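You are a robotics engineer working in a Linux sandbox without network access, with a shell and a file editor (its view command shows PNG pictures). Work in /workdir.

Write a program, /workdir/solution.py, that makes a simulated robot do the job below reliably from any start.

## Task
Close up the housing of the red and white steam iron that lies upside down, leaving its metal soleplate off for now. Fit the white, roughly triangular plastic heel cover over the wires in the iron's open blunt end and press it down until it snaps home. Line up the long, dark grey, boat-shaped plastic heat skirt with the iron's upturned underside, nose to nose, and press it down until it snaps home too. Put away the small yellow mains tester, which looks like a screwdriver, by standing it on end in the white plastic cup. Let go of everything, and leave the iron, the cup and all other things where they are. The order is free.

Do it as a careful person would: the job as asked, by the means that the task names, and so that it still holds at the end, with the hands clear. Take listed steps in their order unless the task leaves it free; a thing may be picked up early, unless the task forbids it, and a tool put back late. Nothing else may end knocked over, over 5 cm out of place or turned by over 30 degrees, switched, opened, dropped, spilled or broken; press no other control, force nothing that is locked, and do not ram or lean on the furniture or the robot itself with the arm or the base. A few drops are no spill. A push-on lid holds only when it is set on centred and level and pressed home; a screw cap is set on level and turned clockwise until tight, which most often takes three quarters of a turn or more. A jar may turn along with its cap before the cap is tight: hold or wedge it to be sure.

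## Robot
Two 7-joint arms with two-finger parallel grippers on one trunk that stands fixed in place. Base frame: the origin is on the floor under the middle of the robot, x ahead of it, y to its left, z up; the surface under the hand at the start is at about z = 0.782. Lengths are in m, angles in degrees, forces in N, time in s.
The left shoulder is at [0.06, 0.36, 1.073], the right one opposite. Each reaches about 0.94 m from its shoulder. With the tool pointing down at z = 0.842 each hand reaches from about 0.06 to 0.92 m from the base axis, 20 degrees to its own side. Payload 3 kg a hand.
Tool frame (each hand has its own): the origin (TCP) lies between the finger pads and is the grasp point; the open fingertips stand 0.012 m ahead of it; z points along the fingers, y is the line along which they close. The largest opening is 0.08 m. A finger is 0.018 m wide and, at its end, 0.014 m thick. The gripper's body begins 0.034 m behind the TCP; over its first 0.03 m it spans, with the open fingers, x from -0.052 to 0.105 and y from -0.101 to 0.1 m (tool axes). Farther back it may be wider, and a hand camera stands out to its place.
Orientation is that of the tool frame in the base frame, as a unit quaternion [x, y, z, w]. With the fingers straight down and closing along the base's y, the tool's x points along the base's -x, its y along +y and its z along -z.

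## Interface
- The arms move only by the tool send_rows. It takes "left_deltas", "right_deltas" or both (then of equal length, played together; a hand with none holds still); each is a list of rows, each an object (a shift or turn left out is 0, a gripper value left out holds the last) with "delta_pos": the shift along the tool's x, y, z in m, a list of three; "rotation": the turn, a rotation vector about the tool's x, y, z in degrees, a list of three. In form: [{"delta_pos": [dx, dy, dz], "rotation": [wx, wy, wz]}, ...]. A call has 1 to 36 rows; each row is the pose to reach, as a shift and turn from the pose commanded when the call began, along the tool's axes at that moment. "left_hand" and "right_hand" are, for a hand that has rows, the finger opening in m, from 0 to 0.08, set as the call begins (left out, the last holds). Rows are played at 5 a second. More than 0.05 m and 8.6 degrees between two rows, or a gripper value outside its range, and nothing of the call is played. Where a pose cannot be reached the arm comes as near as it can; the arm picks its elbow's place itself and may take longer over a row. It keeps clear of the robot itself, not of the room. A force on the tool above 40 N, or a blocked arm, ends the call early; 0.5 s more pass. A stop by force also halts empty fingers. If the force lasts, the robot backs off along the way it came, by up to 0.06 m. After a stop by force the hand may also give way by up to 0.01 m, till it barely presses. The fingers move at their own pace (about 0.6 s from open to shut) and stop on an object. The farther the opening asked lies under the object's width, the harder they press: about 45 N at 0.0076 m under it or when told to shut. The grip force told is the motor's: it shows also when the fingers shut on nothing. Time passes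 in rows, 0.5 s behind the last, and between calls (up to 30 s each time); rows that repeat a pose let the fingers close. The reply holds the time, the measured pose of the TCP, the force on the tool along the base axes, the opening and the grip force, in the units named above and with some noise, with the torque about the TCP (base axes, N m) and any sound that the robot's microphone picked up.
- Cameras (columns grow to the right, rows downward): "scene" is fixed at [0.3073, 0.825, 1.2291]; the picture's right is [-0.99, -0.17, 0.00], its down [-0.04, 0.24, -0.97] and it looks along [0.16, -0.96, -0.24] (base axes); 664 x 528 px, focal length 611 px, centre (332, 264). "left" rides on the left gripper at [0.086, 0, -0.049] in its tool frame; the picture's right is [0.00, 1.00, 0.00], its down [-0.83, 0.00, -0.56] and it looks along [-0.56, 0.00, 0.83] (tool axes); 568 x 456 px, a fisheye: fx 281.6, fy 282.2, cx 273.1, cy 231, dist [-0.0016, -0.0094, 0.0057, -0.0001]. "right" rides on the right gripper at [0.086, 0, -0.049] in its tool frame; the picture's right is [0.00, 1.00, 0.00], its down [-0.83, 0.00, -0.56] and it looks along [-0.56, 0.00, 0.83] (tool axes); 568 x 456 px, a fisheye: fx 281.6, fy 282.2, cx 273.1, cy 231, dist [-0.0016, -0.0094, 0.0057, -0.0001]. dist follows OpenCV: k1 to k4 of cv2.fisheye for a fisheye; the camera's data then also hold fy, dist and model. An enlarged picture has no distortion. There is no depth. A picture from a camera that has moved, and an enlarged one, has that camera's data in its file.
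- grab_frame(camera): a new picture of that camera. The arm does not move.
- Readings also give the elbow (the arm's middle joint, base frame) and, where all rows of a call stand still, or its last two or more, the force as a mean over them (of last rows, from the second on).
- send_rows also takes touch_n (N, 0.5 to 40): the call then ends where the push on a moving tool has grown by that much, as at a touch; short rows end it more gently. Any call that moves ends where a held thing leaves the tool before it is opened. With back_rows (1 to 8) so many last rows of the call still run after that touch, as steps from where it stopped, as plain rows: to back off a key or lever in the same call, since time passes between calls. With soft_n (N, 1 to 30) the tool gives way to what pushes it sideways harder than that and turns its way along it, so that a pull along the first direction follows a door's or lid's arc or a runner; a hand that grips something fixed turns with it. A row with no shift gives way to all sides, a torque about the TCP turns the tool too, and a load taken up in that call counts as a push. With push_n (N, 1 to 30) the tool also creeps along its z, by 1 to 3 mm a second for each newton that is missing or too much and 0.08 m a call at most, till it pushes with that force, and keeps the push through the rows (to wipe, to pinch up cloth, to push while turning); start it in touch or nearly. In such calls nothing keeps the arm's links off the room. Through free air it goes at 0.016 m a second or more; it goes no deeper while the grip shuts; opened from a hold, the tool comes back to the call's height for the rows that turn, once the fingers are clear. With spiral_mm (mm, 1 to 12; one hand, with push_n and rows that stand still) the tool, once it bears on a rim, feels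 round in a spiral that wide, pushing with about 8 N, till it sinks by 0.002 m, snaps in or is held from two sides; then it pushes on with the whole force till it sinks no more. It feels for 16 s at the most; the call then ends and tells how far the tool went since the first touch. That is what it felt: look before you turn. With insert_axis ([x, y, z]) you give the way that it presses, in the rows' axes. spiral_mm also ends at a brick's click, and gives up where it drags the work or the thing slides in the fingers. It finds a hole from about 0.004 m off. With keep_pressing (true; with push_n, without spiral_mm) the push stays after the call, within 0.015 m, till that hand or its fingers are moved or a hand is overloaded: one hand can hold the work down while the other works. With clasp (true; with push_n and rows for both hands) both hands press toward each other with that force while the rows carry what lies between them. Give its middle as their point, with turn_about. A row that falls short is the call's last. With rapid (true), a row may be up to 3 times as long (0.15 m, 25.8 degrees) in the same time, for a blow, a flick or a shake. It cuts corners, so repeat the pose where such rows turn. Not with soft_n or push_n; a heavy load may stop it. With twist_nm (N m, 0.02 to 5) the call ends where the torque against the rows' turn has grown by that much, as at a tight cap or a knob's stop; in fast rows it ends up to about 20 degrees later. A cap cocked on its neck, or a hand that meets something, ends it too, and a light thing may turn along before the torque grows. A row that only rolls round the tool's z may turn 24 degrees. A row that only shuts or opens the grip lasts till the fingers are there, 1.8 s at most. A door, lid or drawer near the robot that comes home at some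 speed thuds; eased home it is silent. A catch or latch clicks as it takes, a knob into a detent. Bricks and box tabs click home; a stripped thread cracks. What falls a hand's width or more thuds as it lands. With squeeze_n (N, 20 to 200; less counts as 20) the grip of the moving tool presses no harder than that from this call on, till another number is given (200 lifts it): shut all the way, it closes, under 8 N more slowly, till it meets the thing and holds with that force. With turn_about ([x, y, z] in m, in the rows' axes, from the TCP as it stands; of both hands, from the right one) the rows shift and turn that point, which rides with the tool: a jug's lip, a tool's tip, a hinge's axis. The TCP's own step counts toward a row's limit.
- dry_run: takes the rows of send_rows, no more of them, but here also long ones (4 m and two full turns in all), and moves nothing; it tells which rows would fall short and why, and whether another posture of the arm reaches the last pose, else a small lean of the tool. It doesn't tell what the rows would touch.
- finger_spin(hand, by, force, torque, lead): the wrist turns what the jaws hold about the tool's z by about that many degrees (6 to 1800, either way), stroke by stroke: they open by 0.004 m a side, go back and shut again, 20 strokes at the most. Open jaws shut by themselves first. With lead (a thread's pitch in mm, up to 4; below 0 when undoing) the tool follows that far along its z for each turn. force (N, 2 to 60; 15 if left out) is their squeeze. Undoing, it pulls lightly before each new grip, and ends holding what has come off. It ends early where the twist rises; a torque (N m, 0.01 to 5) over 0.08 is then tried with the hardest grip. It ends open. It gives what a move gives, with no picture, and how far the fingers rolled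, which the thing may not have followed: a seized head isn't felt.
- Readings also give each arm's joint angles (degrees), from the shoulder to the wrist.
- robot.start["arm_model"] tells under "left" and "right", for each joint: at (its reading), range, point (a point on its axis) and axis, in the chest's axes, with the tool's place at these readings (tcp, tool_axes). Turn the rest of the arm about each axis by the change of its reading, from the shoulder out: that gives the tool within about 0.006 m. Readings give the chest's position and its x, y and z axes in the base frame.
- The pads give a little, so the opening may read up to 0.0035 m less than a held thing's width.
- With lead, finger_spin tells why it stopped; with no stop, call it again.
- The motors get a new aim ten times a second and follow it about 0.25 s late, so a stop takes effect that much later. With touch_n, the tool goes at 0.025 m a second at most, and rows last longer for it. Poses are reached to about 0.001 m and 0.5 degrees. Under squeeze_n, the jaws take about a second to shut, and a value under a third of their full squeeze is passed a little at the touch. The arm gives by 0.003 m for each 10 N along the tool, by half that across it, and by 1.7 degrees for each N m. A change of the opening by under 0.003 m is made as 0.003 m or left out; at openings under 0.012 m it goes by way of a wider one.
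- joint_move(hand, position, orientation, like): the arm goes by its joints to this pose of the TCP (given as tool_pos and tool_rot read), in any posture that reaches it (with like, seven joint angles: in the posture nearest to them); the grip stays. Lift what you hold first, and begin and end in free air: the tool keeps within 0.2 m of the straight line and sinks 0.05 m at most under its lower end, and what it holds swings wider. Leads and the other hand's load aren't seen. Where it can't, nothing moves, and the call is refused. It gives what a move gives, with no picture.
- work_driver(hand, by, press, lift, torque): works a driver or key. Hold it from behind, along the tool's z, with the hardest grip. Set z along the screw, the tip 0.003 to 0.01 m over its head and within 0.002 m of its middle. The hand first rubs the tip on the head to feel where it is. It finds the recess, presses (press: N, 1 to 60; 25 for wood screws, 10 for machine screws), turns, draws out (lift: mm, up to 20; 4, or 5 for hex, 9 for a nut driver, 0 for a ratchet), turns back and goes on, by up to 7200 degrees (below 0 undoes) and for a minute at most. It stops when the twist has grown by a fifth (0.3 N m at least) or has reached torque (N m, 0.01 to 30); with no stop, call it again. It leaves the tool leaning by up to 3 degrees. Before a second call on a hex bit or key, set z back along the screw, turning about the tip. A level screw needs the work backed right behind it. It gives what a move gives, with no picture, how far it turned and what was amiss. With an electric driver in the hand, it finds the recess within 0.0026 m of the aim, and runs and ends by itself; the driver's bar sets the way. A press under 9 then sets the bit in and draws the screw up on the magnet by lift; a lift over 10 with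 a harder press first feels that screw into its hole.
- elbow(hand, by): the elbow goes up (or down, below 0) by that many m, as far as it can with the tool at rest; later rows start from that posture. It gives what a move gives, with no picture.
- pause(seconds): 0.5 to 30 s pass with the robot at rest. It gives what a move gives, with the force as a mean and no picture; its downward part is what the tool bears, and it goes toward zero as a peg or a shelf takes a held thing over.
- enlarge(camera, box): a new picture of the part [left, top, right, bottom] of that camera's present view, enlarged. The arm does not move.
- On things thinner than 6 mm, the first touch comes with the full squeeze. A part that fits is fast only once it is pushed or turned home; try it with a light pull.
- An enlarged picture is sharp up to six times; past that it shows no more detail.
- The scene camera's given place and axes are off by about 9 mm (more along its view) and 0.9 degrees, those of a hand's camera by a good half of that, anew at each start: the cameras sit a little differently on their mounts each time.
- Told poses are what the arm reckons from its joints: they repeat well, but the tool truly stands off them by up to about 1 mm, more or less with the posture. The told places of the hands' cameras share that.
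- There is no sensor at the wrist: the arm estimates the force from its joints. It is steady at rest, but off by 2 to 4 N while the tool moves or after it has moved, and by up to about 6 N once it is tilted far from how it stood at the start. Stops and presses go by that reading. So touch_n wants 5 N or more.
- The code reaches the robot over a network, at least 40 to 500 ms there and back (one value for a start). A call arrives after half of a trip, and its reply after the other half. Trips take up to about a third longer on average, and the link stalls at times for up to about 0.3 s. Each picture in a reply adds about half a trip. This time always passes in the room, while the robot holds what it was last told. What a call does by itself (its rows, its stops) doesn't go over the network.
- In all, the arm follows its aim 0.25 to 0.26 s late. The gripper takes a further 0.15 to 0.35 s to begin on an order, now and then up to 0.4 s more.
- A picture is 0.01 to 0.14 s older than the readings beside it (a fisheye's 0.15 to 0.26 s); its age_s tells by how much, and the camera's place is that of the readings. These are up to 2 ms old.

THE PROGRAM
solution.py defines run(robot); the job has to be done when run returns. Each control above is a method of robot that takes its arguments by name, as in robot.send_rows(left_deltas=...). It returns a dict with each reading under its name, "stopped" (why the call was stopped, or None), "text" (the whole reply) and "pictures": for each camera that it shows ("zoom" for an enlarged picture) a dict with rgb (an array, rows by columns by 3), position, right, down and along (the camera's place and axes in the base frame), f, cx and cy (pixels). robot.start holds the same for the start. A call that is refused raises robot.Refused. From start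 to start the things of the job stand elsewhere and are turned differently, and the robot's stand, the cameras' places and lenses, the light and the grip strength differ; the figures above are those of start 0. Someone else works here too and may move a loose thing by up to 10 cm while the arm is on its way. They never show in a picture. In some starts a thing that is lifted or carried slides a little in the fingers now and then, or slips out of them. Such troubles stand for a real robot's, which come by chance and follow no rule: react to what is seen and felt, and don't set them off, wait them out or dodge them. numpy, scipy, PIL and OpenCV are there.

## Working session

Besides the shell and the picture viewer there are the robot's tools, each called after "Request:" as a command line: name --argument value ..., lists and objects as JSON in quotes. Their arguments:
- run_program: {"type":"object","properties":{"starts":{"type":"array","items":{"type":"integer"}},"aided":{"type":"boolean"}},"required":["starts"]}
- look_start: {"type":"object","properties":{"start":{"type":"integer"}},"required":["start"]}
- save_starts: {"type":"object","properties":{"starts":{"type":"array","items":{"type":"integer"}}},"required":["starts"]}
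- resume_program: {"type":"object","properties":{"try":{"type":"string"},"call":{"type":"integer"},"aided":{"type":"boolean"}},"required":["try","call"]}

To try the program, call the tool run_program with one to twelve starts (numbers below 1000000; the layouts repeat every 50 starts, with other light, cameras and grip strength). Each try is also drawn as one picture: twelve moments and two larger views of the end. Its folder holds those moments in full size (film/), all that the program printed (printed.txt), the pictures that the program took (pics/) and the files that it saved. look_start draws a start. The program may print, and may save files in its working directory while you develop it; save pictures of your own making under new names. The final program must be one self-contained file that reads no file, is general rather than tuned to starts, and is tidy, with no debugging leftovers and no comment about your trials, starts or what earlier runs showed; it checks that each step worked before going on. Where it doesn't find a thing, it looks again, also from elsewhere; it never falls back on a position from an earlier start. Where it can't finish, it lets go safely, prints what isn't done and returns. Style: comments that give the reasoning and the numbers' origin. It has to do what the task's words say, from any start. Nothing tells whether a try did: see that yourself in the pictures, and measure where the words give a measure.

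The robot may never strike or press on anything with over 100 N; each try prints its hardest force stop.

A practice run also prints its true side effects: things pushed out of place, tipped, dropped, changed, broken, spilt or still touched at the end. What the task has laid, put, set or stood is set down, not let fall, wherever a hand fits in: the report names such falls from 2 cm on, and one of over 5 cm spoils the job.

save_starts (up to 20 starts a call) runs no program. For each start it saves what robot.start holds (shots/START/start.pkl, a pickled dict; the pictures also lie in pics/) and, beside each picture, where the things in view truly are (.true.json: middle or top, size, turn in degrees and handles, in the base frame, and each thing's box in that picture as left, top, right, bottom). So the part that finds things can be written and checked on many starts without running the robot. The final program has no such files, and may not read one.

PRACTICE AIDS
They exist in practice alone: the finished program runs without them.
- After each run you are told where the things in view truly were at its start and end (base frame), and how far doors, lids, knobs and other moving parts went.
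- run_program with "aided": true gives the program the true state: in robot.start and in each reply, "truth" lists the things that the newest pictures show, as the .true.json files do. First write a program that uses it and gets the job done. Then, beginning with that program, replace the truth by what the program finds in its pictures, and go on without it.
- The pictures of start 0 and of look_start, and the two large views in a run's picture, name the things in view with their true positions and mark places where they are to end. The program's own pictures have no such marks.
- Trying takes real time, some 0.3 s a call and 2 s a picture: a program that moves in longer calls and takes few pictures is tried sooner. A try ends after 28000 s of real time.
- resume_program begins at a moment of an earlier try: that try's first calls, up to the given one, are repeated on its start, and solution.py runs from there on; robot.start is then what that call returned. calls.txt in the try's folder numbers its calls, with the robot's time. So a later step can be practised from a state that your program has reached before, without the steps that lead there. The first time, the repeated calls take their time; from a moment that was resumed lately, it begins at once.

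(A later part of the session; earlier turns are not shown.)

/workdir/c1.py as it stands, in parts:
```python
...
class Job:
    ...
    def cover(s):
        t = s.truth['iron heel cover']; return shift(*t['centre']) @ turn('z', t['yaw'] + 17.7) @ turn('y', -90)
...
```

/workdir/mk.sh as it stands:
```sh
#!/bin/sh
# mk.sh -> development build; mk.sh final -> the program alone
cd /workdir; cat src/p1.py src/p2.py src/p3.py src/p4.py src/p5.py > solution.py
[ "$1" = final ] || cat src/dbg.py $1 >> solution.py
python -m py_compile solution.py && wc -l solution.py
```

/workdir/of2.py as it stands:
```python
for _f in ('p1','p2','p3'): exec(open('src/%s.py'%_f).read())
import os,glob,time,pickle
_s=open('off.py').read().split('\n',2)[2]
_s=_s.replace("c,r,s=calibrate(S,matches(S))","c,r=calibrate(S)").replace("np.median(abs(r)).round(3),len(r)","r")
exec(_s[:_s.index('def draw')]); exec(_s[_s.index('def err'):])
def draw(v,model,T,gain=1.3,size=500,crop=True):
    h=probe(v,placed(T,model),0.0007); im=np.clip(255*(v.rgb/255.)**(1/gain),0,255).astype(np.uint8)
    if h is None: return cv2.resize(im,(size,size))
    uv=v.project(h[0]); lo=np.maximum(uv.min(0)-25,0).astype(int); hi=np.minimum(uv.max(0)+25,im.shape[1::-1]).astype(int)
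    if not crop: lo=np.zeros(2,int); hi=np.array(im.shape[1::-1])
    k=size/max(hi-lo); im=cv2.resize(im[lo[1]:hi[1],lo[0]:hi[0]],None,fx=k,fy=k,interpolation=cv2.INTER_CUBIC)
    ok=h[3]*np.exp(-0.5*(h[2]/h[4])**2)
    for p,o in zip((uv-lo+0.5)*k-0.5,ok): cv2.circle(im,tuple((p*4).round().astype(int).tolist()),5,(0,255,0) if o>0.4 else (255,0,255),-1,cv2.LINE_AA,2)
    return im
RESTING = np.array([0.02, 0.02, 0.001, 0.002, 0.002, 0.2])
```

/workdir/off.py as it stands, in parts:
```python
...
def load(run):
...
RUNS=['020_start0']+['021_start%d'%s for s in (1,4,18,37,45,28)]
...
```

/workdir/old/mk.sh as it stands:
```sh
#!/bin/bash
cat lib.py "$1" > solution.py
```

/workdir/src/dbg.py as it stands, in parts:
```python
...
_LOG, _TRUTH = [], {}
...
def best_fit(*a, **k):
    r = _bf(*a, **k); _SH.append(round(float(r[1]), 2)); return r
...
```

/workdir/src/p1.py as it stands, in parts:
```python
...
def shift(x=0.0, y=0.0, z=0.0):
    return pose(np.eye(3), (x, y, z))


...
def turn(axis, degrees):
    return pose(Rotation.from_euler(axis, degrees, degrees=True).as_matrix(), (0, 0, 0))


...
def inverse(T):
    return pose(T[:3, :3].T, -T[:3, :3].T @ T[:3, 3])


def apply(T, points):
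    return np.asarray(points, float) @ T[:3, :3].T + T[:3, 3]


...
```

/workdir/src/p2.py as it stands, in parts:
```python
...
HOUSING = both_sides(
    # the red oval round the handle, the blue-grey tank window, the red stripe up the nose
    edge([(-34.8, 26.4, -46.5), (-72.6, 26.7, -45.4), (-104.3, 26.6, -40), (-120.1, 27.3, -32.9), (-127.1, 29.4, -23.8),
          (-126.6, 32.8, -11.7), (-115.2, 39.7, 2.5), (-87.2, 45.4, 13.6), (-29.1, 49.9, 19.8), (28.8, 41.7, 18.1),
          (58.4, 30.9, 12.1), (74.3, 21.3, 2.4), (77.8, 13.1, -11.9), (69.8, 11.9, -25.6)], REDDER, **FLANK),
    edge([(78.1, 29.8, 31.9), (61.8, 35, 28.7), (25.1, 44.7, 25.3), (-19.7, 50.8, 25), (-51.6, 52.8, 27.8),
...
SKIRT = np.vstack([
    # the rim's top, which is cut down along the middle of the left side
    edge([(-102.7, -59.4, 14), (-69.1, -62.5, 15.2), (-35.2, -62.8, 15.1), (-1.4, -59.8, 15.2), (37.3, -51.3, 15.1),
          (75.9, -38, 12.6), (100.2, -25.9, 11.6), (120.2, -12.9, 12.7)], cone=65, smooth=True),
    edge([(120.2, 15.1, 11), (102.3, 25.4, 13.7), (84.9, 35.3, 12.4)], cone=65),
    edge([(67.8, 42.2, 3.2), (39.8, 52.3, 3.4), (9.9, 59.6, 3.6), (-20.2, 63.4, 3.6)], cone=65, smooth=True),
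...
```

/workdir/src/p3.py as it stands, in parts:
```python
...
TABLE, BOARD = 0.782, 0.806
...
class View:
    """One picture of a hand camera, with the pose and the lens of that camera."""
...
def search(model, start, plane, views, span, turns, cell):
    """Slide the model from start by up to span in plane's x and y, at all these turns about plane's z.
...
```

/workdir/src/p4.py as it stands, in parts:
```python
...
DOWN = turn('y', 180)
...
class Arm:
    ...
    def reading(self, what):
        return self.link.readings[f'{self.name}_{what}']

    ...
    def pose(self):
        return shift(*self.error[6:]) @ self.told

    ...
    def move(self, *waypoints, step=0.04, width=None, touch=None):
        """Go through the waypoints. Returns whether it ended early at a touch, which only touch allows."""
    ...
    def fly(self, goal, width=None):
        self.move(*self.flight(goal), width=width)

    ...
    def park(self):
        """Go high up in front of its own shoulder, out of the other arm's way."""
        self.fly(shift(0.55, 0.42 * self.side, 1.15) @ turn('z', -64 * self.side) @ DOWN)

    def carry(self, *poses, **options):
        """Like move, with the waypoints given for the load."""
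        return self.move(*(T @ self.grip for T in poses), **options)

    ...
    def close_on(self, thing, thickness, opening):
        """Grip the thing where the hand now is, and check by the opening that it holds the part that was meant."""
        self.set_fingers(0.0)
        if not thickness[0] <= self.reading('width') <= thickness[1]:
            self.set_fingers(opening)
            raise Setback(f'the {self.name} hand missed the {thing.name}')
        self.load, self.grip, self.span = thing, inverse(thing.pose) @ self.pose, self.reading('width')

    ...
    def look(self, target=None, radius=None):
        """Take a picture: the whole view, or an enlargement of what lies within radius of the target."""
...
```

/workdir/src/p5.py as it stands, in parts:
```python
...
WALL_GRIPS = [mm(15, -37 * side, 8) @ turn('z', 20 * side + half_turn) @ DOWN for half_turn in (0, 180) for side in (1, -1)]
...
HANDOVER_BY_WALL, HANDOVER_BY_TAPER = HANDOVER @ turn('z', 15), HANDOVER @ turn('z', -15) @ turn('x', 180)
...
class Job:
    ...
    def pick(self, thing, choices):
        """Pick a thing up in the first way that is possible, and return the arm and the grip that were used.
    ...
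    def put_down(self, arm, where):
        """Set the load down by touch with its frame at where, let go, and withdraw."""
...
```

```bash
cd /workdir
cat > src/x1.py <<'E'
def run(robot):
    job = Job(robot); L = job.left; job.right.park()
    def truth():
        L.look(); t = _TRUTH['iron heel cover']; return t
    def rel(tag):
        t = truth(); print(' ', tag, (apply(inverse(L.pose), t['centre']) * 1000).round(1), t['tilt'], L.reading('width'), L.reading('grasp_force'), end=';')
    home = None
    for k in range(5):
        L.fly(shift(0.5, 0.06, 1.1) @ DOWN)
        t = truth(); job.cover.pose = shift(*t['centre'][:2], .7891) @ turn('z', t['yaw'] + 17.7)
        if home is None: home = job.cover.pose
        if t['tilt'] > 5: print('tilt', t); break
        goal = job.cover.pose @ WALL_GRIPS[0]
        try:
            L.fly(shift(z=0.04) @ goal, width=0.022); L.move(goal, step=0.01, touch=7)
            L.close_on(job.cover, (0.002, 0.007), 0.022); print(k, end=''); rel('shut')
            L.move(shift(z=0.02) @ L.pose, step=0.01); rel('2cm')
            L.carry(shift(z=0.08) @ L.load_pose, HANDOVER_BY_WALL); rel('shown')
            L.carry(shift(z=0.08) @ home, shift(z=0.02) @ home); rel('back'); job.put_down(L, home); print()
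        except Setback as e:
            print('LOST', e, job.link.readings['stopped'] and job.link.readings['stopped'][:20], L.pose[2, 3].round(3)); L.load = None
E
./mk.sh src/x1.py
```

```text
1111 solution.py
```

Request:
run_program --starts '[0,1]' --aided true

```text
start 0: the program ran to its end; ended at 5 s after 3 calls; force stops 0; side effects: none; picture: runs/024_start0/film.png
truly, at the start (base frame, m): steam iron housing middle [0.901, -0.066, 0.867], turned 66.0 degrees; yellow mains tester middle [0.486, -0.13, 0.788], turned -90.0 degrees; plastic cup middle [0.363, 0.019, 0.83], turned 134.0 degrees; iron soleplate middle [0.713, -0.135, 0.815], turned 147.0 degrees; black rag middle [0.676, -0.425, 0.799], its own corners [[0.662, -0.26, 0.785], [0.586, -0.575, 0.785], [0.706, -0.574, 0.785], [0.779, -0.282, 0.809]], 56% lying open; iron heat skirt middle [0.882, -0.034, 0.941], turned 57.0 degrees; pliers handle middle [0.822, -0.365, 0.812], turned to 0.0 degrees (shut 0.0, open 32.0); bit case lid middle [0.779, 0.1, 0.819], turned to -0.0 degrees (shut 0.0, open 165.0); steel spring clip middle [0.793, -0.41, 0.808], turned -148.0 degrees; red steam seal middle [0.733, 0.062, 0.809], turned -90.0 degrees; long red screwdriver middle [0.783, -0.239, 0.816], turned -87.0 degrees; iron heel cover middle [0.541, 0.099, 0.789], turned -56.0 degrees; screwdriver bit case middle [0.776, 0.108, 0.81], turned -63.0 degrees; red pliers middle [0.837, -0.377, 0.813], turned 38.0 degrees; white fan capacitor middle [0.809, -0.455, 0.818], turned -36.0 degrees; green screwdriver middle [0.851, -0.275, 0.821], turned -80.0 degrees
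truly, at the end (base frame, m): steam iron housing middle [0.901, -0.066, 0.867], turned 66.0 degrees; yellow mains tester middle [0.486, -0.13, 0.788], turned -90.0 degrees; plastic cup middle [0.363, 0.019, 0.83], turned 134.0 degrees; iron heel cover middle [0.541, 0.099, 0.789], turned -56.0 degrees; red steam seal middle [0.733, 0.062, 0.809], turned -90.0 degrees; black rag middle [0.676, -0.425, 0.799], its own corners [[0.662, -0.26, 0.785], [0.586, -0.575, 0.785], [0.706, -0.574, 0.785], [0.779, -0.282, 0.809]], 56% lying open; bit case lid middle [0.779, 0.1, 0.819], turned to -0.0 degrees (shut 0.0, open 165.0); screwdriver bit case middle [0.776, 0.108, 0.81], turned -63.0 degrees; fan motor shaft middle [0.789, -0.644, 0.913], turned to -0.0 degrees (shut 0.0, open 360.0); white fan capacitor middle [0.809, -0.455, 0.818], turned -36.0 degrees; steel spring clip middle [0.793, -0.41, 0.808], turned -148.0 degrees; iron soleplate middle [0.713, -0.135, 0.815], turned 147.0 degrees; iron heat skirt middle [0.882, -0.034, 0.941], turned 57.0 degrees; pliers handle middle [0.822, -0.365, 0.812], turned to 0.0 degrees (shut 0.0, open 32.0); red pliers middle [0.837, -0.377, 0.813], turned 38.0 degrees
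truly, parts that move: pliers handle turns from 0 (shut) to 32 (open) degrees: 0 at the start, 0 to 0 on the way, 0 at the end; bit case lid turns from 0 (shut) to 165 (open) degrees: -0 at the start, -0 to -0 on the way, -0 at the end; fan motor shaft turns from 0 (shut) to 360 (open) degrees: -0 at the start, -0 to -0 on the way, -0 at the end
tilt {'name': 'iron heel cover', 'centre': [0.541, 0.099, 0.789], 'size': [0.015, 0.12, 0.126], 'yaw': -56.0, 'tilt': 90, 'foot_top_z': [0.782, 0.797]}

start 1: the program ran to its end; ended at 7 s after 3 calls; force stops 0; side effects: none; picture: runs/024_start1/film.png
truly, at the start (base frame, m): steam iron housing middle [0.901, -0.016, 0.867], turned 66.0 degrees; yellow mains tester middle [0.486, -0.08, 0.788], turned -90.0 degrees; plastic cup middle [0.385, 0.064, 0.83], turned 39.0 degrees; iron soleplate middle [0.713, -0.085, 0.815], turned 147.0 degrees; black rag middle [0.676, -0.375, 0.799], its own corners [[0.662, -0.21, 0.785], [0.586, -0.525, 0.785], [0.706, -0.524, 0.785], [0.779, -0.232, 0.809]], 56% lying open; large fibre router front antenna middle [0.814, 0.421, 0.838], turned to 4.4 degrees (shut 4.0, open 95.0); iron heel cover middle [0.541, 0.149, 0.789], turned -56.0 degrees; bit case lid middle [0.779, 0.15, 0.819], turned to -0.0 degrees (shut 0.0, open 165.0); red steam seal middle [0.733, 0.112, 0.809], turned -90.0 degrees; screwdriver bit case middle [0.776, 0.158, 0.81], turned -63.0 degrees; large fibre router middle [0.885, 0.346, 0.831], turned -40.0 degrees; steel spring clip middle [0.793, -0.36, 0.808], turned -148.0 degrees; pliers handle middle [0.822, -0.315, 0.812], turned to 0.0 degrees (shut 0.0, open 32.0); iron heat skirt middle [0.882, 0.016, 0.941], turned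 57.0 degrees; long red screwdriver middle [0.783, -0.189, 0.816], turned -87.0 degrees
truly, at the end (base frame, m): steam iron housing middle [0.901, -0.016, 0.867], turned 66.0 degrees; yellow mains tester middle [0.486, -0.08, 0.788], turned -90.0 degrees; plastic cup middle [0.385, 0.064, 0.83], turned 39.0 degrees; iron heel cover middle [0.541, 0.149, 0.789], turned -56.0 degrees; black rag middle [0.676, -0.375, 0.799], its own corners [[0.662, -0.21, 0.785], [0.586, -0.525, 0.785], [0.706, -0.524, 0.785], [0.779, -0.232, 0.809]], 56% lying open; red steam seal middle [0.733, 0.112, 0.809], turned -90.0 degrees; fan motor shaft middle [0.789, -0.594, 0.913], turned to -0.0 degrees (shut 0.0, open 360.0); iron soleplate middle [0.713, -0.085, 0.815], turned 147.0 degrees; bit case lid middle [0.779, 0.15, 0.819], turned to -0.0 degrees (shut 0.0, open 165.0); screwdriver bit case middle [0.776, 0.158, 0.81], turned -63.0 degrees; iron heat skirt middle [0.882, 0.016, 0.941], turned 57.0 degrees; white fan capacitor middle [0.809, -0.405, 0.818], turned -36.0 degrees; steel spring clip middle [0.793, -0.36, 0.808], turned -148.0 degrees; ceiling fan motor middle [0.789, -0.594, 0.823], turned -90.0 degrees; pliers handle middle [0.822, -0.315, 0.812], turned to 0.0 degrees (shut 0.0, open 32.0)
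truly, parts that move: large fibre router front antenna turns from 4 (shut) to 95 (open) degrees: 4.4 at the start, 4.4 to 4.4 on the way, 4.4 at the end; bit case lid turns from 0 (shut) to 165 (open) degrees: -0 at the start, -0 to -0 on the way, -0 at the end; pliers handle turns from 0 (shut) to 32 (open) degrees: 0 at the start, 0 to 0 on the way, 0 at the end; fan motor shaft turns from 0 (shut) to 360 (open) degrees: -0 at the start, -0 to -0 on the way, -0 at the end
tilt {'name': 'iron heel cover', 'centre': [0.541, 0.149, 0.789], 'size': [0.015, 0.12, 0.126], 'yaw': -56.0, 'tilt': 90, 'foot_top_z': [0.782, 0.797]}
```

```bash
cd /workdir; sed -i "s/if t\['tilt'\] > 5:/if t['foot_top_z'][1] > 0.8:/" src/x1.py; ./mk.sh src/x1.py
```

```text
1111 solution.py
```

Request:
run_program --starts '[0,1]' --aided true

```text
start 0: the program ran to its end; ended at 123 s after 62 calls; force stops 0; side effects: none; picture: runs/025_start0/film.png
truly, at the start (base frame, m): steam iron housing middle [0.901, -0.066, 0.867], turned 66.0 degrees; yellow mains tester middle [0.486, -0.13, 0.788], turned -90.0 degrees; plastic cup middle [0.363, 0.019, 0.83], turned 134.0 degrees; iron soleplate middle [0.713, -0.135, 0.815], turned 147.0 degrees; black rag middle [0.676, -0.425, 0.799], its own corners [[0.662, -0.26, 0.785], [0.586, -0.575, 0.785], [0.706, -0.574, 0.785], [0.779, -0.282, 0.809]], 56% lying open; iron heat skirt middle [0.882, -0.034, 0.941], turned 57.0 degrees; pliers handle middle [0.822, -0.365, 0.812], turned to 0.0 degrees (shut 0.0, open 32.0); bit case lid middle [0.779, 0.1, 0.819], turned to -0.0 degrees (shut 0.0, open 165.0); steel spring clip middle [0.793, -0.41, 0.808], turned -148.0 degrees; red steam seal middle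 [0.733, 0.062, 0.809], turned -90.0 degrees; long red screwdriver middle [0.783, -0.239, 0.816], turned -87.0 degrees; iron heel cover middle [0.541, 0.099, 0.789], turned -56.0 degrees; screwdriver bit case middle [0.776, 0.108, 0.81], turned -63.0 degrees; red pliers middle [0.837, -0.377, 0.813], turned 38.0 degrees; white fan capacitor middle [0.809, -0.455, 0.818], turned -36.0 degrees; green screwdriver middle [0.851, -0.275, 0.821], turned -80.0 degrees
truly, at the end (base frame, m): steam iron housing middle [0.901, -0.066, 0.867], turned 66.0 degrees; yellow mains tester middle [0.486, -0.13, 0.788], turned -90.0 degrees; plastic cup middle [0.363, 0.019, 0.83], turned 134.0 degrees; iron heel cover middle [0.529, -0.031, 0.789], turned 68.0 degrees; red steam seal middle [0.733, 0.062, 0.809], turned -90.0 degrees; bit case lid middle [0.779, 0.1, 0.819], turned to -0.0 degrees (shut 0.0, open 165.0); screwdriver bit case middle [0.776, 0.108, 0.81], turned -63.0 degrees; iron soleplate middle [0.713, -0.135, 0.815], turned 147.0 degrees; iron heat skirt middle [0.882, -0.034, 0.941], turned 57.0 degrees; braided iron cord middle [0.897, -0.044, 0.825]; iron plug middle [0.936, 0.065, 0.826], turned 146.0 degrees; black rag middle [0.676, -0.425, 0.799], its own corners [[0.662, -0.26, 0.785], [0.586, -0.575, 0.785], [0.706, -0.574, 0.785], [0.779, -0.282, 0.809]], 56% lying open; large fibre router middle [0.885, 0.296, 0.831], turned -40.0 degrees; large fibre router back antenna middle [0.974, 0.13, 0.87], turned to 17.7 degrees (shut 18.0, open 95.0); large fibre router front antenna middle [0.814, 0.371, 0.838], turned to 4.4 degrees (shut 4.0, open 95.0); power adapter box middle [0.88, 0.302, 0.797], turned -40.0 degrees
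truly, parts that move: pliers handle turns from 0 (shut) to 32 (open) degrees: 0 at the start, 0 to 0 on the way, 0 at the end; bit case lid turns from 0 (shut) to 165 (open) degrees: -0 at the start, -0 to -0 on the way, -0 at the end; fan motor shaft turns from 0 (shut) to 360 (open) degrees: -0 at the start, -0 to -0 on the way, -0 at the end; large fibre router front antenna turns from 4 (shut) to 95 (open) degrees: 4.4 at the start, 4.4 to 4.4 on the way, 4.4 at the end; large fibre router back antenna turns from 18 (shut) to 95 (open) degrees: 17.7 at the start, 17.7 to 17.7 on the way, 17.7 at the end; brass terminal screw turns from 0 (shut) to 1080 (open) degrees: 360 at the start, 360 to 360 on the way, 360 at the end; steel terminal screw turns from 0 (shut) to 1080 (open) degrees: 0 at the start, 0 to 0 on the way, 0 at the end
0  shut [ 0.7 39.4  7.3] 90 0.004 45.3;  2cm [ 0.3 39.7  8.4] 90 0.004 45.1;  shown [-1.4 39.4 11.2] 27 0.0035 45.8;  back [ 0.  39.2 12.8] 95 0.0035 44.6;
1  shut [ 0.  39.   7.8] 90 0.0039 45.4;  2cm [-0.2 39.   8. ] 90 0.0039 45.5;LOST the heel cover slipped out of the left hand stopped in row 4 (le 0.898
2  shut [ 0.5 39.6  7.6] 90 0.0039 45.2;  2cm [ 0.7 39.   8.5] 90 0.0039 45.0;  shown [-0.9 39.1  7.9] 25 0.0039 44.9;LOST the heel cover slipped out of the left hand stopped in row 6 (le 0.91
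3  shut [ 1.1 38.5  7.5] 90 0.0042 45.0;  2cm [ 1.6 38.6  8.3] 90 0.0042 45.1;  shown [ 0.9 38.9  8.6] 23 0.0041 45.0;  back [ 1.4 40.   8.8] 92 0.0041 45.3;
4  shut [ 0.7 40.1  7.1] 90 0.004 45.0;  2cm [ 0.8 39.9  8. ] 90 0.004 45.0;LOST the heel cover slipped out of the left hand stopped in row 30 (l 0.92

start 1: the program ran to its end; ended at 187 s after 81 calls; force stops 0; side effects: none; picture: runs/025_start1/film.png
truly, at the start (base frame, m): steam iron housing middle [0.901, -0.016, 0.867], turned 66.0 degrees; yellow mains tester middle [0.486, -0.08, 0.788], turned -90.0 degrees; plastic cup middle [0.385, 0.064, 0.83], turned 39.0 degrees; iron soleplate middle [0.713, -0.085, 0.815], turned 147.0 degrees; black rag middle [0.676, -0.375, 0.799], its own corners [[0.662, -0.21, 0.785], [0.586, -0.525, 0.785], [0.706, -0.524, 0.785], [0.779, -0.232, 0.809]], 56% lying open; large fibre router front antenna middle [0.814, 0.421, 0.838], turned to 4.4 degrees (shut 4.0, open 95.0); iron heel cover middle [0.541, 0.149, 0.789], turned -56.0 degrees; bit case lid middle [0.779, 0.15, 0.819], turned to -0.0 degrees (shut 0.0, open 165.0); red steam seal middle [0.733, 0.112, 0.809], turned -90.0 degrees; screwdriver bit case middle [0.776, 0.158, 0.81], turned -63.0 degrees; large fibre router middle [0.885, 0.346, 0.831], turned -40.0 degrees; steel spring clip middle [0.793, -0.36, 0.808], turned -148.0 degrees; pliers handle middle [0.822, -0.315, 0.812], turned to 0.0 degrees (shut 0.0, open 32.0); iron heat skirt middle [0.882, 0.016, 0.941], turned 57.0 degrees; long red screwdriver middle [0.783, -0.189, 0.816], turned -87.0 degrees
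truly, at the end (base frame, m): steam iron housing middle [0.901, -0.016, 0.867], turned 66.0 degrees; yellow mains tester middle [0.486, -0.08, 0.788], turned -90.0 degrees; plastic cup middle [0.385, 0.064, 0.83], turned 39.0 degrees; iron heel cover middle [0.543, 0.149, 0.789], turned -59.0 degrees; red steam seal middle [0.733, 0.112, 0.809], turned -90.0 degrees; bit case lid middle [0.779, 0.15, 0.819], turned to -0.0 degrees (shut 0.0, open 165.0); screwdriver bit case middle [0.776, 0.158, 0.81], turned -63.0 degrees; iron soleplate middle [0.713, -0.085, 0.815], turned 147.0 degrees; iron heat skirt middle [0.882, 0.016, 0.941], turned 57.0 degrees; black rag middle [0.676, -0.375, 0.799], its own corners [[0.662, -0.21, 0.785], [0.586, -0.525, 0.785], [0.706, -0.524, 0.785], [0.779, -0.232, 0.809]], 56% lying open; fan motor shaft middle [0.789, -0.594, 0.913], turned to -0.0 degrees (shut 0.0, open 360.0); braided iron cord middle [0.897, 0.006, 0.825]; iron plug middle [0.936, 0.115, 0.826], turned 146.0 degrees; white fan capacitor middle [0.809, -0.405, 0.818], turned -36.0 degrees; large fibre router front antenna middle [0.814, 0.421, 0.838], turned to 4.4 degrees (shut 4.0, open 95.0); large fibre router middle [0.885, 0.346, 0.831], turned -40.0 degrees
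truly, parts that move: large fibre router front antenna turns from 4 (shut) to 95 (open) degrees: 4.4 at the start, 4.4 to 4.4 on the way, 4.4 at the end; bit case lid turns from 0 (shut) to 165 (open) degrees: -0 at the start, -0 to -0 on the way, -0 at the end; pliers handle turns from 0 (shut) to 32 (open) degrees: 0 at the start, 0 to 0 on the way, 0 at the end; fan motor shaft turns from 0 (shut) to 360 (open) degrees: -0 at the start, -0 to -0 on the way, -0 at the end; large fibre router back antenna turns from 18 (shut) to 95 (open) degrees: 17.7 at the start, 17.7 to 17.7 on the way, 17.7 at the end; brass terminal screw turns from 0 (shut) to 1080 (open) degrees: 360 at the start, 360 to 360 on the way, 360 at the end; steel terminal screw turns from 0 (shut) to 1080 (open) degrees: 0 at the start, 0 to 0 on the way, 0 at the end
0  shut [ 0.7 39.5  7.6] 90 0.0039 42.1;  2cm [ 0.3 39.6  8.7] 90 0.0039 41.6;  shown [ 0.3 38.6  7.6] 24 0.0039 42.3;  back [ 0.7 39.5  8.2] 90 0.0039 42.0;
1  shut [ 0.2 39.8  7.4] 90 0.0039 42.4;  2cm [ 0.1 39.7  6.9] 90 0.0039 42.5;  shown [-0.2 39.2  7.3] 24 0.0039 41.9;  back [ 0.5 39.2  7.4] 90 0.0039 42.0;
2  shut [ 0.3 39.4  7.7] 90 0.0039 42.6;  2cm [ 0.2 39.4  8.6] 90 0.0039 42.4;  shown [-0.4 38.7  8. ] 25 0.0039 41.8;  back [ 0.3 39.   8.1] 90 0.0039 41.6;
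3  shut [ 0.1 39.3  7.7] 90 0.0039 42.4;  2cm [-0.  38.9  8.3] 90 0.0039 41.7;  shown [-0.3 38.5  8.1] 24 0.0039 42.3;  back [ 0.2 39.4  7.4] 90 0.0039 41.8;
4  shut [ 0.1 39.3  7.5] 90 0.0039 42.3;  2cm [-0.3 39.   8.3] 90 0.0039 41.9;  shown [-0.3 38.4  8.1] 24 0.0039 41.6;  back [-0.1 39.6  7.8] 90 0.0039 42.0;
```

```bash
cd /workdir
cat >> of2.py <<'E'
def views(run):
    out=[]
    for d in pickle.load(open(glob.glob('runs/%s*/views.pkl'%run)[0],'rb')):
        v=View.__new__(View); v.__dict__.update(d); out.append(v)
    return out
E
cat > t.py <<'E'
exec(open('of2.py').read())
V=views('023'); sets=[V[:12],V[12:18],V[18:24]]+[pick(load(r),'survey') for r in RUNS[3:5]]
for S in sets:
  for name,model,h in (('housing',HOUSING,BOARD+.061),('skirt',SKIRT,BOARD+.122)):
    t=time.time(); out=[]
    for c in ((.85,-.18),(.85,.18),(.45,-.18),(.45,.18)):
        st=shift(*c,h); g=search(model,st,st,S,0.2,range(0,360,4),0.004); T,s=best_fit(model,g,RESTING,S)
        out.append((round(s,2),(T[:2,3]*1000).round()))
    print(len(S),name,out,round(time.time()-t,1))
E
python t.py
```

```text
12 housing [(np.float64(0.75), array([895., -63.])), (np.float64(0.17), array([912., -20.])), (np.float64(0.21), array([ 653., -174.])), (np.float64(0.13), array([547., 103.]))] 27.6
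12 skirt [(np.float64(0.63), array([882., -33.])), (np.float64(0.37), array([886., -21.])), (np.float64(0.17), array([626., -52.])), (np.float64(0.16), array([650.,  28.]))] 25.0
6 housing [(np.float64(0.73), array([895., -62.])), (np.float64(0.17), array([812.,   9.])), (np.float64(0.15), array([ 637., -170.])), (np.float64(0.17), array([403.,  67.]))] 11.2
6 skirt [(np.float64(0.6), array([883., -33.])), (np.float64(0.38), array([886., -18.])), (np.float64(0.16), array([626.,  20.])), (np.float64(0.16), array([619.,   5.]))] 9.9
6 housing [(np.float64(0.76), array([895., -64.])), (np.float64(0.17), array([799., 162.])), (np.float64(0.24), array([ 587., -292.])), (np.float64(0.16), array([602.,  91.]))] 10.2
6 skirt [(np.float64(0.67), array([882., -34.])), (np.float64(0.36), array([886., -22.])), (np.float64(0.18), array([629., -88.])), (np.float64(0.17), array([646.,  12.]))] 10.0
12 housing [(np.float64(0.73), array([ 894., -112.])), (np.float64(0.12), array([805., 126.])), (np.float64(0.16), array([ 627., -313.])), (np.float64(0.28), array([568.,  55.]))] 29.6
12 skirt [(np.float64(0.67), array([881., -82.])), (np.float64(0.21), array([899.,  28.])), (np.float64(0.19), array([625., -61.])), (np.float64(0.17), array([643.,  -8.]))] 25.8
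12 housing [(np.float64(0.52), array([ 945., -114.])), (np.float64(0.12), array([829., 263.])), (np.float64(0.19), array([ 636., -289.])), (np.float64(0.17), array([574.,  79.]))] 24.6
12 skirt [(np.float64(0.57), array([932., -84.])), (np.float64(0.23), array([946., -18.])), (np.float64(0.11), array([366., -64.])), (np.float64(0.11), array([369.,   8.]))] 20.8
```

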